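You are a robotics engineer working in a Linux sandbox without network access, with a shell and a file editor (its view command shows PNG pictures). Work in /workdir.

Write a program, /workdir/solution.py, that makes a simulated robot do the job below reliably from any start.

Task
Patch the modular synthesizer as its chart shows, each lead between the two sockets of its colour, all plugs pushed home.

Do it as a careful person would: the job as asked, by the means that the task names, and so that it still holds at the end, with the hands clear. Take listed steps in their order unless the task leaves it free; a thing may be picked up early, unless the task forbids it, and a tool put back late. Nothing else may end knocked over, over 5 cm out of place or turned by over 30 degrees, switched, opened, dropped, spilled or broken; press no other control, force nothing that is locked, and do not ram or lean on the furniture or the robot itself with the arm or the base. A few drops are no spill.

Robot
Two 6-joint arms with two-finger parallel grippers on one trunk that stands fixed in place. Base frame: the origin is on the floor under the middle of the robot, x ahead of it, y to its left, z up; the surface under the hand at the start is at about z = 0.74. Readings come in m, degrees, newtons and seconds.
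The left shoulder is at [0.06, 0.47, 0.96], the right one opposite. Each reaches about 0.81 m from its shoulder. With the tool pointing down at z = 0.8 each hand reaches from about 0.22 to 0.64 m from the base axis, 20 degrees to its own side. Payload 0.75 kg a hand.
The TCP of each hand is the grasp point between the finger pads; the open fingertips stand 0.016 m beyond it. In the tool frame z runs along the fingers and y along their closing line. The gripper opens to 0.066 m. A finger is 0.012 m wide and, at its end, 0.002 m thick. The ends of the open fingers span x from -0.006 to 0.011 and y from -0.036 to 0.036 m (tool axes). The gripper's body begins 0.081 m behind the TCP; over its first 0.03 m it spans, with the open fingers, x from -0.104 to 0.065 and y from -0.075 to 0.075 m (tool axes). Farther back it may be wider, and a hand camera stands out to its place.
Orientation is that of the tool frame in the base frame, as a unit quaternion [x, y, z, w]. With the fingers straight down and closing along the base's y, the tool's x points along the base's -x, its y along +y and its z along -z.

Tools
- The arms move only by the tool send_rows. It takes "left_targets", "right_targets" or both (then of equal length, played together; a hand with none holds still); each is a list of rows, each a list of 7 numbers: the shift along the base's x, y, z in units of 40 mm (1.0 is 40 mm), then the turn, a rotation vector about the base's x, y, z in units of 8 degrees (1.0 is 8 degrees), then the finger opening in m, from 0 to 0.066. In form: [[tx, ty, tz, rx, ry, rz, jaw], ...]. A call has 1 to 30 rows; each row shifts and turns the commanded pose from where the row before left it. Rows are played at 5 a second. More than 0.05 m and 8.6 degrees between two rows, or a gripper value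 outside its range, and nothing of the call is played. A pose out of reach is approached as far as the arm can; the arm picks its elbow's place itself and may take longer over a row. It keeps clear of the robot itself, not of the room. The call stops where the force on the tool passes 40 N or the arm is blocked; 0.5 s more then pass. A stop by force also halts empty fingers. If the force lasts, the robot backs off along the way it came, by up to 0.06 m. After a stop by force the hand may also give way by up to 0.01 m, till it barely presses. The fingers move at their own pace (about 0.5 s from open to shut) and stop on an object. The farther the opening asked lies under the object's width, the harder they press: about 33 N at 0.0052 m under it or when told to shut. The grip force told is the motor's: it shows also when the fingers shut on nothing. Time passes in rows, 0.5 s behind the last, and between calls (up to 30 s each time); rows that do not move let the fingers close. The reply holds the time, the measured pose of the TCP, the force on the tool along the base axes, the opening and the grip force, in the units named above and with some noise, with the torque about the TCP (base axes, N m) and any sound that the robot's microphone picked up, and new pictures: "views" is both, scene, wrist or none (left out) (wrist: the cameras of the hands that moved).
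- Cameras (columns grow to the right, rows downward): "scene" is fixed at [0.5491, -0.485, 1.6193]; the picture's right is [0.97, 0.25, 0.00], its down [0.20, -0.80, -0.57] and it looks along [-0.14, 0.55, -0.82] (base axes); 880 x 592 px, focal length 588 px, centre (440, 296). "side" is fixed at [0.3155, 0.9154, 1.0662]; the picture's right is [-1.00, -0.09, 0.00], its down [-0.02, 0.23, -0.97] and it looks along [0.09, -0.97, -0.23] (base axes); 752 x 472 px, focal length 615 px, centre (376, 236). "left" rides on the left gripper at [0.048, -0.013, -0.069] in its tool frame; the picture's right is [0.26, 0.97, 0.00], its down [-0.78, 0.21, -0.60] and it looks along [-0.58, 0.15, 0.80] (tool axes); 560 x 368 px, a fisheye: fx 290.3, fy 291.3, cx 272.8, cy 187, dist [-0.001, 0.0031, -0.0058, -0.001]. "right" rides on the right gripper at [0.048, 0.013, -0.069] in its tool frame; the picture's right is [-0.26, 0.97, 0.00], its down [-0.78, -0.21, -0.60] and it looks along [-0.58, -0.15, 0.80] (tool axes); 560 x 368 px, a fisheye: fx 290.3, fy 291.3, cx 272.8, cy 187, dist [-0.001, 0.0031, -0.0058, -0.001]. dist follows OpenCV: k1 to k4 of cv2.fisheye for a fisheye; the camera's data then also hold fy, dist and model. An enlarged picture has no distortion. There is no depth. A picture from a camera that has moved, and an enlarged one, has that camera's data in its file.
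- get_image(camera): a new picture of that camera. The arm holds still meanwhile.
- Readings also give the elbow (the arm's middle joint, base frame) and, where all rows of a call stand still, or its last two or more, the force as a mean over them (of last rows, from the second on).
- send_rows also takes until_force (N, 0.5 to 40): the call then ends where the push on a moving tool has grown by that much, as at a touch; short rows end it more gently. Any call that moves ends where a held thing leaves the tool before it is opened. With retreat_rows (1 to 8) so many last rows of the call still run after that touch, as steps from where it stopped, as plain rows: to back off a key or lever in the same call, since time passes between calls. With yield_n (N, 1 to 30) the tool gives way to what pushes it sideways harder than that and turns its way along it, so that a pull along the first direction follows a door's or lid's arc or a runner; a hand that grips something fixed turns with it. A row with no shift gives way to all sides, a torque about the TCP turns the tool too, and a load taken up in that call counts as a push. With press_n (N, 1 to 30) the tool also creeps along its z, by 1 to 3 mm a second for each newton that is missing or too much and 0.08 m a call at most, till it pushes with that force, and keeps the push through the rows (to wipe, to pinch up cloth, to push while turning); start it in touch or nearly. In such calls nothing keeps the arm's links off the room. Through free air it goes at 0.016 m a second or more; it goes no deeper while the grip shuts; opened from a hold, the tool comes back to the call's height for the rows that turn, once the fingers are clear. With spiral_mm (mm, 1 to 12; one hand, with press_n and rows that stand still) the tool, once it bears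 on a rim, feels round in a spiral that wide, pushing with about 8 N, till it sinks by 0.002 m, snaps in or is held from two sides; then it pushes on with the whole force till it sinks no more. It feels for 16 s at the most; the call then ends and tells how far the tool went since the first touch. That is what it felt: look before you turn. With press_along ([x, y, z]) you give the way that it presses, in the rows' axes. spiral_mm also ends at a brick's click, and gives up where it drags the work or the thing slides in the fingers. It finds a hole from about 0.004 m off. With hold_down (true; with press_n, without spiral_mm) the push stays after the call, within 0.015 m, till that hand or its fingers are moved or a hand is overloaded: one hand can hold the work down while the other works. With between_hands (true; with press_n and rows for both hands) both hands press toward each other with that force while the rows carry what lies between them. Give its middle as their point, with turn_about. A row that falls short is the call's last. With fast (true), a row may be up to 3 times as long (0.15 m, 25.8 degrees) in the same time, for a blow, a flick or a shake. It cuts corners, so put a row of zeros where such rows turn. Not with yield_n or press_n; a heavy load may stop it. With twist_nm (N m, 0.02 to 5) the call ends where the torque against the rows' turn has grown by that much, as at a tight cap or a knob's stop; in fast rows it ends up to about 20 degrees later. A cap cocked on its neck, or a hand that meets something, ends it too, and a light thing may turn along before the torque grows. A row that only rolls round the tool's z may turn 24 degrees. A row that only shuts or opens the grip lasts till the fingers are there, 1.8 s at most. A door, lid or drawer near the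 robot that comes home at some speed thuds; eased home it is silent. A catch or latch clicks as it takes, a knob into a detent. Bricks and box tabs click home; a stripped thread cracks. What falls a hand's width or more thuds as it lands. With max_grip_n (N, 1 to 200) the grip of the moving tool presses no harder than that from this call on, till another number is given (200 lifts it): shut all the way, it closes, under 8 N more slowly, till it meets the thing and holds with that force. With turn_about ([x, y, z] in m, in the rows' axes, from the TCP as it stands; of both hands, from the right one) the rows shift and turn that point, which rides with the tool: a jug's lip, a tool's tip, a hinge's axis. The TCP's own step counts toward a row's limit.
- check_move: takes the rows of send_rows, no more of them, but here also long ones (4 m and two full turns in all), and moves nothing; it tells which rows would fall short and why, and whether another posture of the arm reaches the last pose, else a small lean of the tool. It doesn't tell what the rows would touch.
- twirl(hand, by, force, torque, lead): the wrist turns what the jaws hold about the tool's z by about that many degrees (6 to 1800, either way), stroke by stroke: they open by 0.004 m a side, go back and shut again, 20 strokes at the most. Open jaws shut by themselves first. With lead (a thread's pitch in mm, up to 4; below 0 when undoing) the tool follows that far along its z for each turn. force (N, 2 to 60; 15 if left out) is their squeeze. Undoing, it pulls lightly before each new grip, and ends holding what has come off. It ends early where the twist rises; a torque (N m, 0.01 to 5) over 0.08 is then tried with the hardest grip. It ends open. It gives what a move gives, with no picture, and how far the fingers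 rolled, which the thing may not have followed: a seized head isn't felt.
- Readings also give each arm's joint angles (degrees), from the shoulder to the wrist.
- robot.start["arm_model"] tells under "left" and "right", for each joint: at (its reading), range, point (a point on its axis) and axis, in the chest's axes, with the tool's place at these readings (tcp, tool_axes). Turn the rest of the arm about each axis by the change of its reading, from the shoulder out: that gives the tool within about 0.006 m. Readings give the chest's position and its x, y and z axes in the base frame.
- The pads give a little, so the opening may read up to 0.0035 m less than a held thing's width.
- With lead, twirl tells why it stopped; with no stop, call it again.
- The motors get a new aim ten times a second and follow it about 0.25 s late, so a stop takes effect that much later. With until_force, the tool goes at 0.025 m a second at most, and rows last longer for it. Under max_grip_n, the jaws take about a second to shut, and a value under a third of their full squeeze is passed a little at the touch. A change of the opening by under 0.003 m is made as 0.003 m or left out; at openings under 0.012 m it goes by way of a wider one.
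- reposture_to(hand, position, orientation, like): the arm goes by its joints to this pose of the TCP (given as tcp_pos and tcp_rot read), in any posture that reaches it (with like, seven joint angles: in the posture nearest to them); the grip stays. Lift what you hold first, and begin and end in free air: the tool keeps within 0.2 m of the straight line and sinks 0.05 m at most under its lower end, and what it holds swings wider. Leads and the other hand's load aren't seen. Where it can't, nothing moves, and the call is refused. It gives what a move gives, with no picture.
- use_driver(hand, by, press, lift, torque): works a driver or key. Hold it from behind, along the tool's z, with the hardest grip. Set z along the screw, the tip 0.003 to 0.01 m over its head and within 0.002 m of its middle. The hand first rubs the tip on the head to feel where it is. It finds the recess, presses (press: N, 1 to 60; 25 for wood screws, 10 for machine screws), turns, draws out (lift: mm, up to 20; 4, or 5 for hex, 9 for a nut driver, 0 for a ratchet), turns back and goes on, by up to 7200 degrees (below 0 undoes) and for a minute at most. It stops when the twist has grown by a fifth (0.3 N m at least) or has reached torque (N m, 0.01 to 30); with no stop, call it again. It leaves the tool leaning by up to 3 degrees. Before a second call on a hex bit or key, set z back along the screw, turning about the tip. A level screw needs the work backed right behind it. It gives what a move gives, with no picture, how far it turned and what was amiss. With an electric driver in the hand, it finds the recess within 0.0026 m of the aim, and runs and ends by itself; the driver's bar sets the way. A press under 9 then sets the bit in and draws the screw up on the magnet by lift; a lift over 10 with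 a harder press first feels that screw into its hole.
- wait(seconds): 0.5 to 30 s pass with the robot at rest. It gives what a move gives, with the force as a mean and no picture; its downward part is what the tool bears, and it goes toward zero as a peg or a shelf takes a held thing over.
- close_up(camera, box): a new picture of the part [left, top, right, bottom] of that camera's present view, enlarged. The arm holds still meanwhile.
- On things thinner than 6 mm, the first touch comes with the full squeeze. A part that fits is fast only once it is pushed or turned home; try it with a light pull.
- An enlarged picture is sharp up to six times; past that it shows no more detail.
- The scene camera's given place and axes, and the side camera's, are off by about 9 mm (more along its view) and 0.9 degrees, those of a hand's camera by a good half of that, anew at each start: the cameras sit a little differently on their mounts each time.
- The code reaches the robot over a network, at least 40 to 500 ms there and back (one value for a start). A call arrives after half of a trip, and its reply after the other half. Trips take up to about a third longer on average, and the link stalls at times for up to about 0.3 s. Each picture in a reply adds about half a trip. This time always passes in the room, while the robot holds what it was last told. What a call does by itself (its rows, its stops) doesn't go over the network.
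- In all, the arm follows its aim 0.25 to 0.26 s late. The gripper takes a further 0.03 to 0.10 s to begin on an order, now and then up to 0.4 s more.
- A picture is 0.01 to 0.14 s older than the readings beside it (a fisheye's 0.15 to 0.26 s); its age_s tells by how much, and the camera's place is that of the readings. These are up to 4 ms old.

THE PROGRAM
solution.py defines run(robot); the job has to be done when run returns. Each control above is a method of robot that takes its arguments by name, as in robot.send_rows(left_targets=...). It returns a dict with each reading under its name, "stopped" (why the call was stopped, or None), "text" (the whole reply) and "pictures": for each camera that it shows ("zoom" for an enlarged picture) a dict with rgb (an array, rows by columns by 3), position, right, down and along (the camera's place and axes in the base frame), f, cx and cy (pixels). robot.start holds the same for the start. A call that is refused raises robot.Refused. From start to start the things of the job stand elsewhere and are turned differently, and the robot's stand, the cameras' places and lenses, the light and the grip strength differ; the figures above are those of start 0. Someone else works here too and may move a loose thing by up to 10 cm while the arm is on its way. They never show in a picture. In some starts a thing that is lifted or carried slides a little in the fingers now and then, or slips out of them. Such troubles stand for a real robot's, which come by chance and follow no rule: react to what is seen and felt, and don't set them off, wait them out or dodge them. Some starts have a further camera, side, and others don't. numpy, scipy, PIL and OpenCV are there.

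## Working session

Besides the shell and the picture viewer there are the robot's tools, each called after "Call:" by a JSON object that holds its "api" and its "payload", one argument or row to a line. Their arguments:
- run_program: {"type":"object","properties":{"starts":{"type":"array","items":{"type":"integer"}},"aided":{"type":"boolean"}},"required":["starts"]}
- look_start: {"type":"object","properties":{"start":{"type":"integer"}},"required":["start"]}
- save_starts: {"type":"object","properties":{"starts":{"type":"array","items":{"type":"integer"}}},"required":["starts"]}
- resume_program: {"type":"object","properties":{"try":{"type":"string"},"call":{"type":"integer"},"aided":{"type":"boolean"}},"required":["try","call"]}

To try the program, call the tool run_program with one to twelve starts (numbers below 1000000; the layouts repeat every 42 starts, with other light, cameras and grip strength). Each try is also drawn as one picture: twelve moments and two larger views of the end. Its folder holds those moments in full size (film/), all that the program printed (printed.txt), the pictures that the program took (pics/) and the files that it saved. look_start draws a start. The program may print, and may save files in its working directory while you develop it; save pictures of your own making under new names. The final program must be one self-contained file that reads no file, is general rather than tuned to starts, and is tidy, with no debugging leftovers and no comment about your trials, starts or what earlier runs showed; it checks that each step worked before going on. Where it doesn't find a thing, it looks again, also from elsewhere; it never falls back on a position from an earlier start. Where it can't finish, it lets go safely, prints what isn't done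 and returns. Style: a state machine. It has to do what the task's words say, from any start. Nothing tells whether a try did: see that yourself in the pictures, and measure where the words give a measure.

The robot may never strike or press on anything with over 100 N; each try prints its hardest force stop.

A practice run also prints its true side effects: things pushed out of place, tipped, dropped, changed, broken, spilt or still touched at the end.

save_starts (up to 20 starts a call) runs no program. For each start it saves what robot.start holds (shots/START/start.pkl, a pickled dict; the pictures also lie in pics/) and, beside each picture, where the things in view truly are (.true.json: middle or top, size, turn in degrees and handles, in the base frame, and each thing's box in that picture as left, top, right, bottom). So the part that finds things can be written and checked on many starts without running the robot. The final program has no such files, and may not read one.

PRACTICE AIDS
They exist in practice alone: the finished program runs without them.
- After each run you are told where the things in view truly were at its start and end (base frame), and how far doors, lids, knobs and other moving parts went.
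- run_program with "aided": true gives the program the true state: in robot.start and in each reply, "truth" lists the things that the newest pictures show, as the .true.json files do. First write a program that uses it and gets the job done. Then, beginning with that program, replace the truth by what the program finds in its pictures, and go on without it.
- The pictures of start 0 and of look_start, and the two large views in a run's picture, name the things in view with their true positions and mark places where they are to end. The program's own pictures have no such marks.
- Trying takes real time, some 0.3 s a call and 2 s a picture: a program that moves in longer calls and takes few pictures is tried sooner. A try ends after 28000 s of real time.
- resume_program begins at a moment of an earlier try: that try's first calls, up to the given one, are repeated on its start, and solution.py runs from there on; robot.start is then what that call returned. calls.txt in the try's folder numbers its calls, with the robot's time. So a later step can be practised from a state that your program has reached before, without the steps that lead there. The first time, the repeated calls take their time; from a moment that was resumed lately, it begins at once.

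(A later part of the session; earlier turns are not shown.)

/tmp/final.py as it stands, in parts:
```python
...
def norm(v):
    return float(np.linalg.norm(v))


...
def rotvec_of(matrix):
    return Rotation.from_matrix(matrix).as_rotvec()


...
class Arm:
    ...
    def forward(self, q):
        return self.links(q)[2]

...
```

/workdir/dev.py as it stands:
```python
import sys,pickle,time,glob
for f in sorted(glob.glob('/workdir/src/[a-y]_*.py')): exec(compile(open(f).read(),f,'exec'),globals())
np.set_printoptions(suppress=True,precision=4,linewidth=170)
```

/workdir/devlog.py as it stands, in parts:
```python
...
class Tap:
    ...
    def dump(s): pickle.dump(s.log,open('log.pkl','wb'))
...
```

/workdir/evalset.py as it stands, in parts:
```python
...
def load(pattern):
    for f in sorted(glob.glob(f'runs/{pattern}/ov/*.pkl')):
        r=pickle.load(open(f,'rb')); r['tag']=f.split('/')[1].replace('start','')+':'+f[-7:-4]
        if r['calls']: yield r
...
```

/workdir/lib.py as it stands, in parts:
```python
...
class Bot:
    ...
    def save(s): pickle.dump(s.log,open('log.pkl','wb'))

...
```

View /workdir/v/m.png

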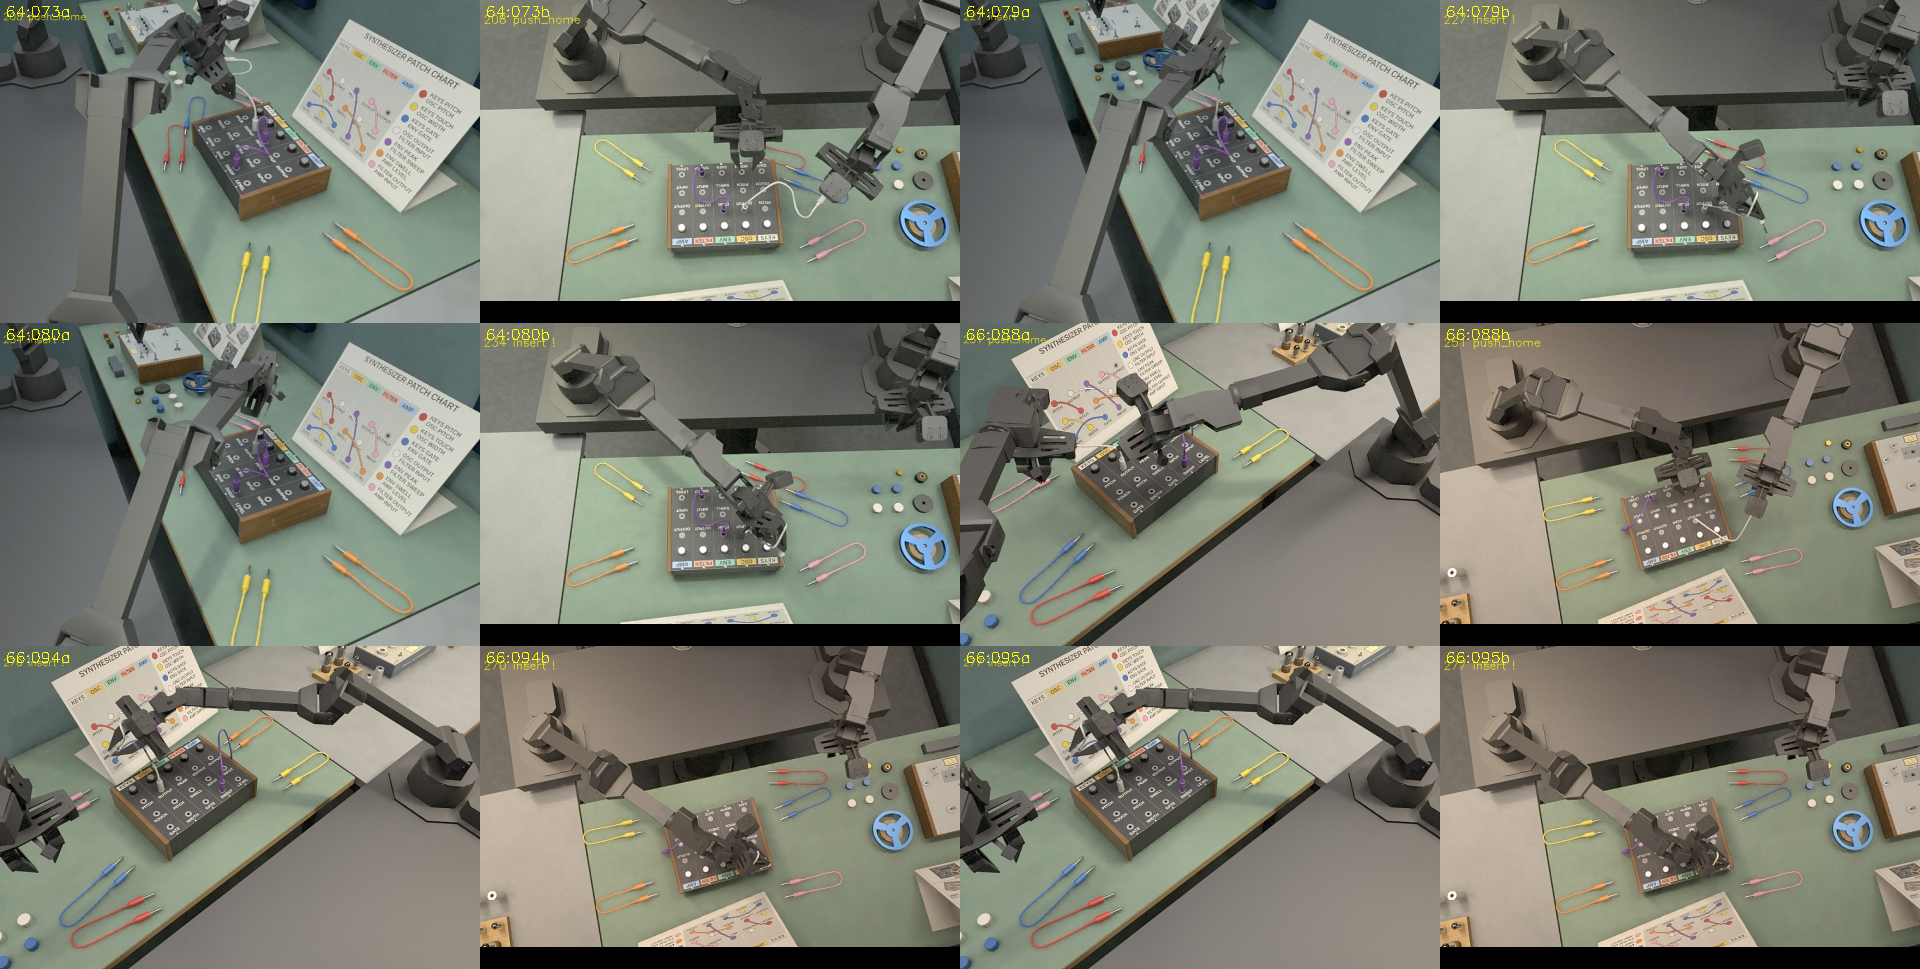

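```bash
cd /workdir && cat src/b_arm.py; cat calls.py; cat dbg.py | head -40
```

```text
class Arm:
    """Closed-form kinematics of one arm, for single postures or arrays of them."""

    UPPER, OFFSET, FORE, HAND = 0.3, 0.0595, 0.3, 0.2
    REAL_JOINTS = [0, 1, 3, 4, 5, 6]

    def __init__(self, start, name):
        model = start["arm_model"][name]
        self.shoulder = np.array(model["point"][1]) + start["chest position"]
        self.low, self.high = np.radians(model["range"])[self.REAL_JOINTS].T
        self.low[2], self.low[4] = math.radians(25), math.radians(8)  # elbow and wrist stay bent to one side
        self.sign = -SIDE[name]

    def links(self, q):
        """The elbow, the wrist and the tool's pose at these joint angles."""
        q = np.moveaxis(q, -1, 0)
        upper = rot_z(self.sign * q[0]) @ rot_y(q[1])
        fore = upper @ rot_y(q[2])
        axes = fore @ rot_z(self.sign * q[3]) @ rot_y(q[4]) @ rot_z(self.sign * q[5])
        elbow = self.shoulder + upper @ vec(self.OFFSET, 0, self.UPPER)
        wrist = elbow + self.FORE * fore[..., 2]
        return elbow, wrist, Pose(wrist, axes).ahead(self.HAND)

    def forward(self, q):
        return self.links(q)[2]

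    def posture(self, pose):
        """The joint angles for a pose. Out of reach, the elbow's angle goes on falling below its limit."""
        reach = pose.ahead(-self.HAND).p - self.shoulder
        upper, distance = math.hypot(self.UPPER, self.OFFSET), length(reach)
        swing = np.arctan2(reach[..., 1], reach[..., 0])
        crank = math.atan2(self.OFFSET, self.UPPER)
        bend = np.arccos(np.clip((distance ** 2 - upper ** 2 - self.FORE ** 2) / (2 * upper * self.FORE), -1, 1))
        lift = (np.arctan2(length(reach[..., :2]), reach[..., 2]) - crank
                - np.arctan2(self.FORE * np.sin(bend), upper + self.FORE * np.cos(bend)))
        W = np.swapaxes(rot_z(swing) @ rot_y(lift + bend + crank), -1, -2) @ pose.R
        return np.stack([self.sign * swing, lift, bend + crank - 10 * over(distance - upper - self.FORE),
                         self.sign * np.arctan2(W[..., 1, 2], W[..., 0, 2]), np.arccos(np.clip(W[..., 2, 2], -1, 1)),
                         self.sign * np.arctan2(W[..., 2, 1], -W[..., 2, 0])], -1)

    def torques(self, q, point, force):
        """The joints' torques that put a force on a point that rides with the tool."""
        moved = self.forward(q + 1e-6 * np.eye(6)).spread(self.forward(q).local(point)[None])[:, 0]
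        return (moved - point) @ force / 1e-6

    def strain(self, q, margin=14):
        """By how many degrees the joints come nearer to their limits than the margin."""
        return over(margin - np.degrees(np.minimum(q - self.low, self.high - q))).sum(-1)
from dev import *
import sys
L=pickle.load(open(glob.glob(f'runs/{sys.argv[1]}/log.pkl')[0],'rb'))
for n,name,k,r in L:
    if int(sys.argv[2])<=n<=int(sys.argv[3]) and 'clock' in r and name!='close_up':
        print(n,name,r['clock'],{a[0]:len(v) for a,v in k.items() if a.endswith('targets')},(r['stopped'] or '')[:50],r['text'].split('clock')[0][:200].strip(),r.get('heard',''),[(a,b) for a,b in r.items() if not a.startswith(('left','right','chest','stopped')) and a not in('text','clock','heard')])
        for h in HANDS:
            if h+'_targets' in k or len(sys.argv)>4: print('    ',h[0],r[h+'_tcp_pos'],[round(a) for a in r[h+'_joint angles']],r[h+'_contact_force'],r[h+'_width'])
from dev import *
from mont import mont,bright
from types import SimpleNamespace as NS
def draw_plug(im,cam,plug,col=(0,255,255),k=1):
    P,T,S=plug_outline(plug,cam.pose.p); P=P[S]
    for u in cam.project(P): cv2.circle(im,tuple(np.round((u*k+(k-1)/2)*8).astype(int)),9,col,-1,cv2.LINE_AA,3)
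    for s in(PIN_LENGTH,): cv2.drawMarker(im,tuple(np.round(cam.project(plug.world(vec(0,0,s)))*k).astype(int)),col,cv2.MARKER_CROSS,7)
def fake_hand(last,n,shift=np.zeros(3)):
    return NS(name=n,pose=Pose(last[n+'_tcp_pos'],Rotation.from_quat(last[n+'_tcp_rot']).as_matrix()),width=last[n+'_width'],gains=np.ones(3,np.float32))
```

```bash
cd /workdir && python3 - <<'E'
import pickle
L=pickle.load(open('runs/044_start64/log.pkl','rb'))
for n,name,k,r in L:
    if n in (226,227,233):
        print(n,r['text'][:1500]); print()
E
```

```text
226 clock: 467.7
left_tcp_pos: [0.3321, 0.3276, 1.0239]
left_tcp_rot: [0.01, 0.998, 0.024, 0.054]
left_contact_force: [-0.8, 0.8, -1.0]
left_ft_torque: [-0.06, 0.11, 0.02]
left_width: 0.0259
left_gripper_force: 0.1
left_joint angles: [31.2, -12.0, 0.0, 110.4, -5.6, 77.7, 30.9]
left_elbow: [0.057, 0.4721, 1.266]
right_tcp_pos: [0.5643, 0.0948, 0.9486]
right_tcp_rot: [0.713, -0.468, 0.025, -0.522]
right_contact_force: [2.1, 2.5, 0.0]
right_ft_torque: [-0.03, 0.18, -0.06]
right_width: 0.0122
right_gripper_force: 32.7
right_joint angles: [46.5, 56.3, 0.0, 40.9, 18.6, 21.0, -80.3]
right_elbow: [0.2551, -0.2651, 1.0769]
right joints allow a turn about the tool's z of: [250.0, -90.0]
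chest position: [-0.0001, 0.0001, 0.96]
chest axes: [[1.0, 0.0, 0.0], [0.0, 1.0, 0.0001], [0.0, -0.0001, 1.0]]
stops so far: 1, the hardest at 40 N
stopped in row 15 (right hand): the force on the tool passed its limit at 40 N (the readings are from after the stop); the commanded pose is now the measured one

227 clock: 470.4
left_tcp_pos: [0.3322, 0.3276, 1.024]
left_tcp_rot: [0.011, 0.998, 0.024, 0.054]
left_contact_force: [-0.4, 0.2, -0.1]
left_ft_torque: [-0.05, 0.07, -0.01]
left_width: 0.0259
left_gripper_force: 0.1
left_joint angles: [31.2, -12.0, 0.0, 110.3, -5.6, 77.7, 30.9]
left_elbow: [0.057, 0.4721, 1.266]
right_tcp_pos: [0.5579, 0.1019, 0.9433]
right_tcp_rot: [0.703, -0.473, 0.036, -0.53]
right_contact_force: [-10.7, -10.6, -1.2]
right_ft_torque: [0.26, -0.15, -0.05]
right_width: 0.0122
right_gripper_force: 33.4
right_joint angles: [48.0, 56.2, 0.0, 42.8, 12.9, 17.3, -74.2]
right_elbow: [0.2489, -0.2599, 1.077]
right joints allow a turn about the tool's z of: [250.0, -100.0]
chest position: [-0.0001, 0.0001, 0.96]
chest axes: [[1.0, 0.0, 0.0], [0.0, 1.0, 0.0], [0.0, 0.0, 1.0]]
stops so far: 2, the hardest at 40 N
stopped in row 11 (right hand): the force on the tool passed its limit at 40 N (the readings are from after the stop); the commanded pose is now the measured one

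233 clock: 479.1
left_tcp_pos: [0.3333, 0.3265, 1.0166]
left_tcp_rot: [0.012, 0.998, 0.009, 0.055]
left_contact_force: [-0.4, 0.4, -0.1]
left_ft_torque: [-0.03, 0.09, 0.01]
left_width: 0.0259
left_gripper_force: 0.0
left_joint angles: [30.3, -12.1, 0.0, 111.8, -4.1, 75.4, 29.6]
left_elbow: [0.0561, 0.472, 1.266]
right_tcp_pos: [0.5715, 0.0643, 0.9394]
right_tcp_rot: [0.825, -0.358, 0.138, -0.414]
right_contact_force: [4.7, 4.9, 0.2]
right_ft_torque: [-0.1, 0.11, -0.07]
right_width: 0.0125
right_gripper_force: 32.8
right_joint angles: [45.8, 56.5, 0.0, 36.0, 3.0, 35.8, -88.9]
right_elbow: [0.2572, -0.267, 1.076]
right joints allow a turn about the tool's z of: [260.0, -80.0]
chest position: [-0.0001, 0.0001, 0.96]
chest axes: [[1.0, 0.0, 0.0], [0.0, 1.0, 0.0], [0.0, 0.0, 1.0]]
stops so far: 3, the hardest at 40 N
stopped in row 11 (right hand): the force on the tool passed its limit at 40 N (the readings are from after the stop); the commanded pose is now the measured one
```

```bash
cd /workdir && cat > t80.py <<'E'
from dev import *
import sys
st=pickle.load(open(sorted(glob.glob('shots/*/start.pkl'))[0],'rb'))
arms={h:Arm(st,h) for h in HANDS}
def jac(arm,q):
    p=arm.forward(q); m=arm.forward(q+1e-6*np.eye(6))
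    return np.c_[(m.p-p.p)/1e-6, rotvec_of(m.R@p.R.T)/1e-6]   # rows joints
rows=[]
for f in sorted(glob.glob('runs/044*/log.pkl')+glob.glob('runs/039*/log.pkl')):
    L=pickle.load(open(f,'rb')); prev={}
    for n,name,k,r in L:
        if name!='send_rows': continue
        for h in HANDS:
            q=np.radians(np.array(r[h+'_joint angles'])[[0,1,3,4,5,6]])
            if h+'_targets' in k and h in prev and np.abs(q-prev[h]).max()>0.15:
                W=np.r_[r[h+'_contact_force'],r[h+'_ft_torque']]; J=jac(arms[h],q)
                rows.append((f.split('/')[1],n,h,q,J@W,W,q-prev[h],bool(r['stopped']),J))
            prev[h]=q
pickle.dump(rows,open('/tmp/fr.pkl','wb'))
T=np.array([r[4] for r in rows]); D=np.array([r[6] for r in rows]); Q=np.degrees([r[3] for r in rows]); F=np.array([norm(r[5][:3]) for r in rows])
print(len(rows))
for j in range(6):
    m=np.abs(D[:,j])>0.1
    print(j,np.round(np.quantile((T[:,j]*np.sign(D[:,j]))[m],[.02,.1,.5,.9,.98]),2))
for a,b in zip(range(25,130,10),range(35,140,10)):
    m=(Q[:,2]>=a)&(Q[:,2]<b)
    if m.any(): print('elbow',a,m.sum(),np.round(np.quantile(F[m],[.5,.9,1]),1))
for a,b in zip(range(5,120,10),range(15,130,10)):
    m=(Q[:,4]>=a)&(Q[:,4]<b)
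    if m.any(): print('wrist',a,m.sum(),np.round(np.quantile(F[m],[.5,.9,1]),1))
E
python3 t80.py; for f in runs/0[2-4]*/log.pkl; do python3 - "$f" <<'E'
import pickle,sys
L=pickle.load(open(sys.argv[1],'rb')); k=0
for n,name,kw,r in L:
    if r.get('stopped') and 'force' in r['stopped'] and k<3:
        h='left' if 'left hand' in r['stopped'] else 'right'; k+=1
        print(sys.argv[1].split('/')[1],n,h,len(kw.get(h+'_targets',[])),r[h+'_tcp_pos'],[round(a) for a in r[h+'_joint angles']],r[h+'_contact_force'])
E
done
```

```text
4430
0 [-2.07 -1.   -0.11  1.    2.2 ]
1 [-3.35 -2.09 -0.07  1.33  2.18]
2 [-4.87 -4.21 -2.76  0.21  2.79]
3 [-0.84 -0.49 -0.07  0.31  0.61]
4 [-3.45 -2.5  -0.15  2.71  4.07]
5 [-0.11 -0.07 -0.    0.06  0.09]
elbow 25 145 [19.7 24.8 27.6]
elbow 35 372 [13.1 23.3 29.9]
elbow 45 353 [15.7 21.3 26.8]
elbow 55 484 [14.7 19.7 24.8]
elbow 65 522 [13.7 17.  21.7]
elbow 75 483 [11.5 14.9 18.8]
elbow 85 533 [ 9.9 13.6 18.6]
elbow 95 432 [ 8.7 12.1 14.9]
elbow 105 708 [ 9.  10.8 14. ]
elbow 115 233 [ 7.7 11.1 12.5]
elbow 125 129 [ 7.8 10.1 12.3]
wrist 15 78 [11.8 19.2 22.8]
wrist 25 180 [10.2 19.4 28.1]
wrist 35 410 [ 8.9 16.3 24.6]
wrist 45 634 [ 9.6 17.9 29.9]
wrist 55 604 [ 9.6 17.9 29.6]
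wrist 65 803 [ 9.7 16.8 27.6]
wrist 75 1071 [ 9.7 16.9 29.4]
wrist 85 400 [11.1 20.  26. ]
wrist 95 159 [14.  22.5 25.7]
wrist 105 76 [19.2 22.8 26.1]
wrist 115 15 [16.5 21.3 22.7]
022_start0 219 left 6 [0.4268, 0.0843, 0.8919] [44, 28, 0, 85, 9, 49, -22] [0.3, -2.4, -6.6]
022_start0 223 left 5 [0.4175, 0.0894, 0.8853] [44, 28, 0, 86, 9, 51, -22] [-3.3, 0.3, -7.2]
025_start0 379 right 2 [0.2938, -0.1626, 0.7575] [55, 27, 0, 118, -10, 28, -24] [1.6, -0.9, -1.0]
025_start2 175 left 3 [0.6518, 0.1704, 0.767] [25, 56, 0, 68, 18, 17, -58] [13.9, -5.6, -0.8]
025_start2 218 left 2 [0.6563, 0.1656, 0.7653] [25, 57, 0, 65, 18, 18, -57] [8.3, -4.0, -1.7]
026_start2 141 left 25 [0.3455, 0.0512, 1.1588] [67, 2, 0, 84, -38, 54, 21] [0.2, 6.9, -7.6]
026_start2 465 left 4 [0.5115, 0.0513, 0.8715] [43, 41, 0, 68, -2, 44, -8] [14.6, -11.7, 2.3]
026_start2 479 left 5 [0.5116, 0.0576, 0.8639] [39, 44, 0, 64, 15, 51, -50] [8.0, -5.8, -1.2]
026_start3 443 left 6 [0.3908, -0.1413, 0.8509] [62, 60, 0, 38, -3, 49, 7] [-8.8, 18.8, 0.4]
026_start6 441 right 21 [0.3907, 0.0141, 0.9588] [72, 44, 0, 59, -57, 77, 67] [-4.1, -13.2, -2.5]
028_start16 179 left 8 [0.4828, 0.0063, 0.9385] [41, 38, 0, 63, 29, 51, -11] [-9.3, 8.1, 0.1]
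028_start16 455 left 4 [0.4933, -0.0327, 0.8627] [40, 60, 0, 38, 39, 64, -73] [-20.2, 17.0, -0.1]
028_start2 275 right 6 [0.471, -0.0977, 0.8391] [34, 47, 0, 62, 24, 71, -93] [1.8, 0.6, 3.2]
028_start6 486 left 2 [0.2892, 0.1555, 0.7563] [53, 31, 0, 110, 2, 41, -74] [-3.0, 3.4, -0.8]
028_start6 879 left 20 [0.4402, 0.0308, 0.9533] [65, 38, 0, 71, -61, 68, 66] [-4.8, 7.2, -0.2]
028_start8 855 left 27 [0.4361, -0.0385, 0.9779] [69, 49, 0, 47, -62, 74, 85] [-4.3, 10.3, -4.3]
032_start10 166 left 4 [0.4626, 0.0396, 0.8529] [46, 40, 0, 73, 2, 46, -1] [-6.7, 6.7, 0.9]
032_start12 266 left 17 [0.4166, -0.0399, 0.8437] [56, 47, 0, 62, -6, 49, 10] [5.0, -7.3, 1.2]
032_start12 432 left 17 [0.4111, -0.0924, 0.8498] [66, 55, 0, 51, -36, 50, 61] [4.7, -8.8, -0.8]
032_start12 435 left 17 [0.4112, -0.0919, 0.8383] [66, 55, 0, 52, -36, 48, 62] [2.4, -2.3, -1.8]
032_start13 214 left 17 [0.4188, 0.009, 0.9778] [70, 53, 0, 77, -116, 93, -4] [-3.2, 11.5, -3.5]
032_start13 622 right 17 [0.4882, 0.0104, 0.844] [39, 55, 0, 51, 40, 57, -80] [-3.3, -2.1, -1.0]
032_start14 268 right 17 [0.5027, 0.0118, 0.8433] [38, 56, 0, 49, 38, 56, -71] [-15.5, -9.6, -2.9]
032_start14 835 left 24 [0.2391, 0.0546, 1.0297] [41, 29, 0, 95, 84, 100, 25] [2.5, -1.6, 4.0]
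032_start15 193 left 17 [0.4793, -0.0773, 0.8372] [52, 53, 0, 57, 4, 28, -7] [4.1, -4.6, -1.3]
032_start15 284 right 17 [0.5331, -0.085, 0.8458] [31, 52, 0, 53, 29, 65, -69] [1.0, 0.7, -3.0]
032_start15 438 right 17 [0.4847, -0.0401, 0.8402] [54, 58, 0, 43, -28, 76, 84] [-1.5, -2.7, -0.8]
032_start17 673 left 17 [0.4273, -0.0778, 0.8377] [65, 56, 0, 51, -42, 52, 76] [-4.7, 14.4, -0.9]
032_start19 487 left 17 [0.3986, 0.0087, 0.8401] [55, 36, 0, 83, -5, 36, 1] [1.5, -0.2, 0.0]
032_start19 495 left 17 [0.3993, 0.0103, 0.8395] [55, 36, 0, 83, -5, 36, 0] [-0.5, 0.5, 5.4]
032_start19 659 right 2 [0.2744, -0.1747, 0.7559] [55, 27, 0, 118, -3, 34, -27] [3.9, 5.1, 0.2]
032_start21 258 right 2 [0.2938, -0.1907, 0.7584] [49, 26, 0, 119, 4, 33, -36] [0.3, 1.2, 0.0]
032_start21 719 right 17 [0.4026, 0.0753, 0.859] [48, 54, 0, 50, 40, 60, -71] [-9.6, -8.9, -2.6]
032_start21 747 right 21 [0.4775, 0.1014, 1.0013] [40, 57, 0, 43, 90, 56, 19] [-5.2, -3.5, 1.2]
033_start21 140 left 21 [0.4203, 0.119, 0.9074] [60, 28, 0, 92, -53, 61, -14] [-1.7, 4.6, -0.6]
033_start22 357 right 4 [0.4634, -0.1772, 0.8574] [32, 23, 0, 103, 21, 30, -38] [0.9, 0.9, -2.0]
033_start22 758 right 3 [0.3658, -0.3312, 0.7636] [22, 22, 0, 126, 7, 30, -55] [0.8, 0.7, 7.9]
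033_start50 523 left 3 [0.2907, 0.0629, 0.7596] [58, 33, 0, 107, 15, 23, -39] [1.1, -0.2, -1.9]
034_start29 665 left 8 [0.4523, 0.0193, 0.8318] [47, 40, 0, 80, 14, 30, -26] [9.5, -9.7, 0.3]
037_start21 1099 right 17 [0.3488, -0.0287, 0.8498] [46, 41, 0, 74, 34, 67, -102] [2.6, 1.5, 3.1]
037_start21 1101 right 17 [0.3485, -0.0293, 0.8468] [46, 40, 0, 76, 34, 66, -103] [-3.2, -2.9, -0.4]
037_start21 1102 right 17 [0.3486, -0.029, 0.8458] [46, 41, 0, 75, 34, 66, -103] [-0.6, -1.3, 0.5]
038_start16 207 left 17 [0.5456, 0.006, 0.857] [44, 50, 0, 58, -1, 36, -8] [-8.1, 7.7, -3.5]
038_start16 208 left 17 [0.5459, 0.0057, 0.8479] [44, 51, 0, 57, 0, 36, -8] [-6.4, 6.1, -3.1]
038_start22 338 right 4 [0.4626, -0.1791, 0.8566] [33, 23, 0, 104, 16, 30, -29] [-3.8, -1.8, -3.1]
038_start27 451 right 17 [0.3725, -0.0187, 0.8359] [63, 53, 0, 52, -22, 83, 109] [6.4, 13.7, 4.1]
038_start27 523 right 17 [0.3713, -0.0181, 0.8359] [64, 53, 0, 51, -24, 84, 110] [4.0, 9.8, 3.7]
038_start27 524 right 17 [0.3713, -0.0183, 0.8358] [64, 52, 0, 53, -24, 82, 111] [3.6, 7.7, 2.9]
038_start45 82 left 4 [0.4422, -0.0861, 0.8842] [55, 53, 0, 44, 3, 52, 0] [11.6, -18.4, 0.0]
038_start45 1003 left 3 [0.589, 0.4804, 0.7555] [-1, 59, 0, 52, 0, 79, -15] [7.1, -0.1, 1.9]
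038_start47 222 right 17 [0.5024, -0.0701, 0.8395] [31, 57, 0, 47, 36, 76, -91] [1.1, 1.6, -1.7]
038_start63 52 right 3 [0.3707, -0.1619, 0.7645] [43, 34, 0, 102, 6, 42, -28] [4.5, 3.7, -6.2]
039_start55 598 right 17 [0.4899, 0.0059, 0.8496] [40, 56, 0, 46, 30, 63, -70] [-0.3, -0.1, -1.1]
039_start57 154 right 2 [0.4063, -0.2486, 0.7569] [30, 33, 0, 106, 8, 42, -59] [-3.3, -2.1, -0.6]
039_start57 775 left 17 [0.4285, -0.0257, 0.8498] [62, 53, 0, 52, -31, 64, 72] [2.5, -4.8, -1.0]
044_start64 226 right 23 [0.5643, 0.0948, 0.9486] [46, 56, 0, 41, 19, 21, -80] [2.1, 2.5, 0.0]
044_start64 227 right 22 [0.5579, 0.1019, 0.9433] [48, 56, 0, 43, 13, 17, -74] [-10.7, -10.6, -1.2]
044_start64 233 right 18 [0.5715, 0.0643, 0.9394] [46, 56, 0, 36, 3, 36, -89] [4.7, 4.9, 0.2]
044_start66 269 right 28 [0.5591, 0.0727, 0.9313] [42, 59, 0, 36, 37, 39, -98] [-9.7, -7.5, -0.9]
044_start66 270 right 24 [0.5615, 0.0841, 0.9421] [43, 59, 0, 33, 34, 36, -94] [10.1, 10.9, -2.9]
044_start66 276 right 23 [0.5537, 0.0806, 0.9367] [43, 59, 0, 32, 28, 40, -92] [-9.4, -7.2, -2.3]
044_start70 147 left 2 [0.481, 0.2384, 0.7569] [27, 38, 0, 95, 8, 39, -53] [5.4, -1.9, 1.5]
044_start70 247 right 22 [0.2221, 0.0735, 0.8775] [61, 33, 0, 92, 67, 40, 2] [2.2, 0.0, -0.5]
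044_start70 652 right 17 [0.4504, 0.0238, 0.8394] [42, 57, 0, 46, 33, 66, -80] [-1.5, -1.9, 0.0]
044_start86 525 left 3 [0.3366, 0.0777, 0.7613] [58, 39, 0, 92, -10, 44, -42] [0.9, -4.6, 4.5]
044_start86 851 left 17 [0.4015, -0.0651, 0.8474] [68, 52, 0, 58, -43, 54, 79] [-2.2, 7.0, -1.8]
```

```bash
cd /workdir && python3 -c "
from PIL import Image
fs=['runs/044_start64/pk/079a.jpg','runs/044_start64/pk/079b.jpg','runs/044_start66/pk/094a.jpg','runs/044_start66/pk/094b.jpg']
ims=[Image.open(f).convert('RGB') for f in fs]; print([i.size for i in ims])
boxes=[(250,0,600,350),(420,200,752,472),(100,50,450,400),(250,220,600,472)]
m=Image.new('RGB',(1600,1500))
for k,(i,b) in enumerate(zip(ims,boxes)):
    c=i.crop(b); s=min(800/c.width,750/c.height); m.paste(c.resize((int(c.width*s),int(c.height*s)),Image.LANCZOS),(800*(k%2),750*(k//2)))
m.save('v/m.png')"
```

```text
[(880, 592), (752, 472), (880, 592), (752, 472)]
```

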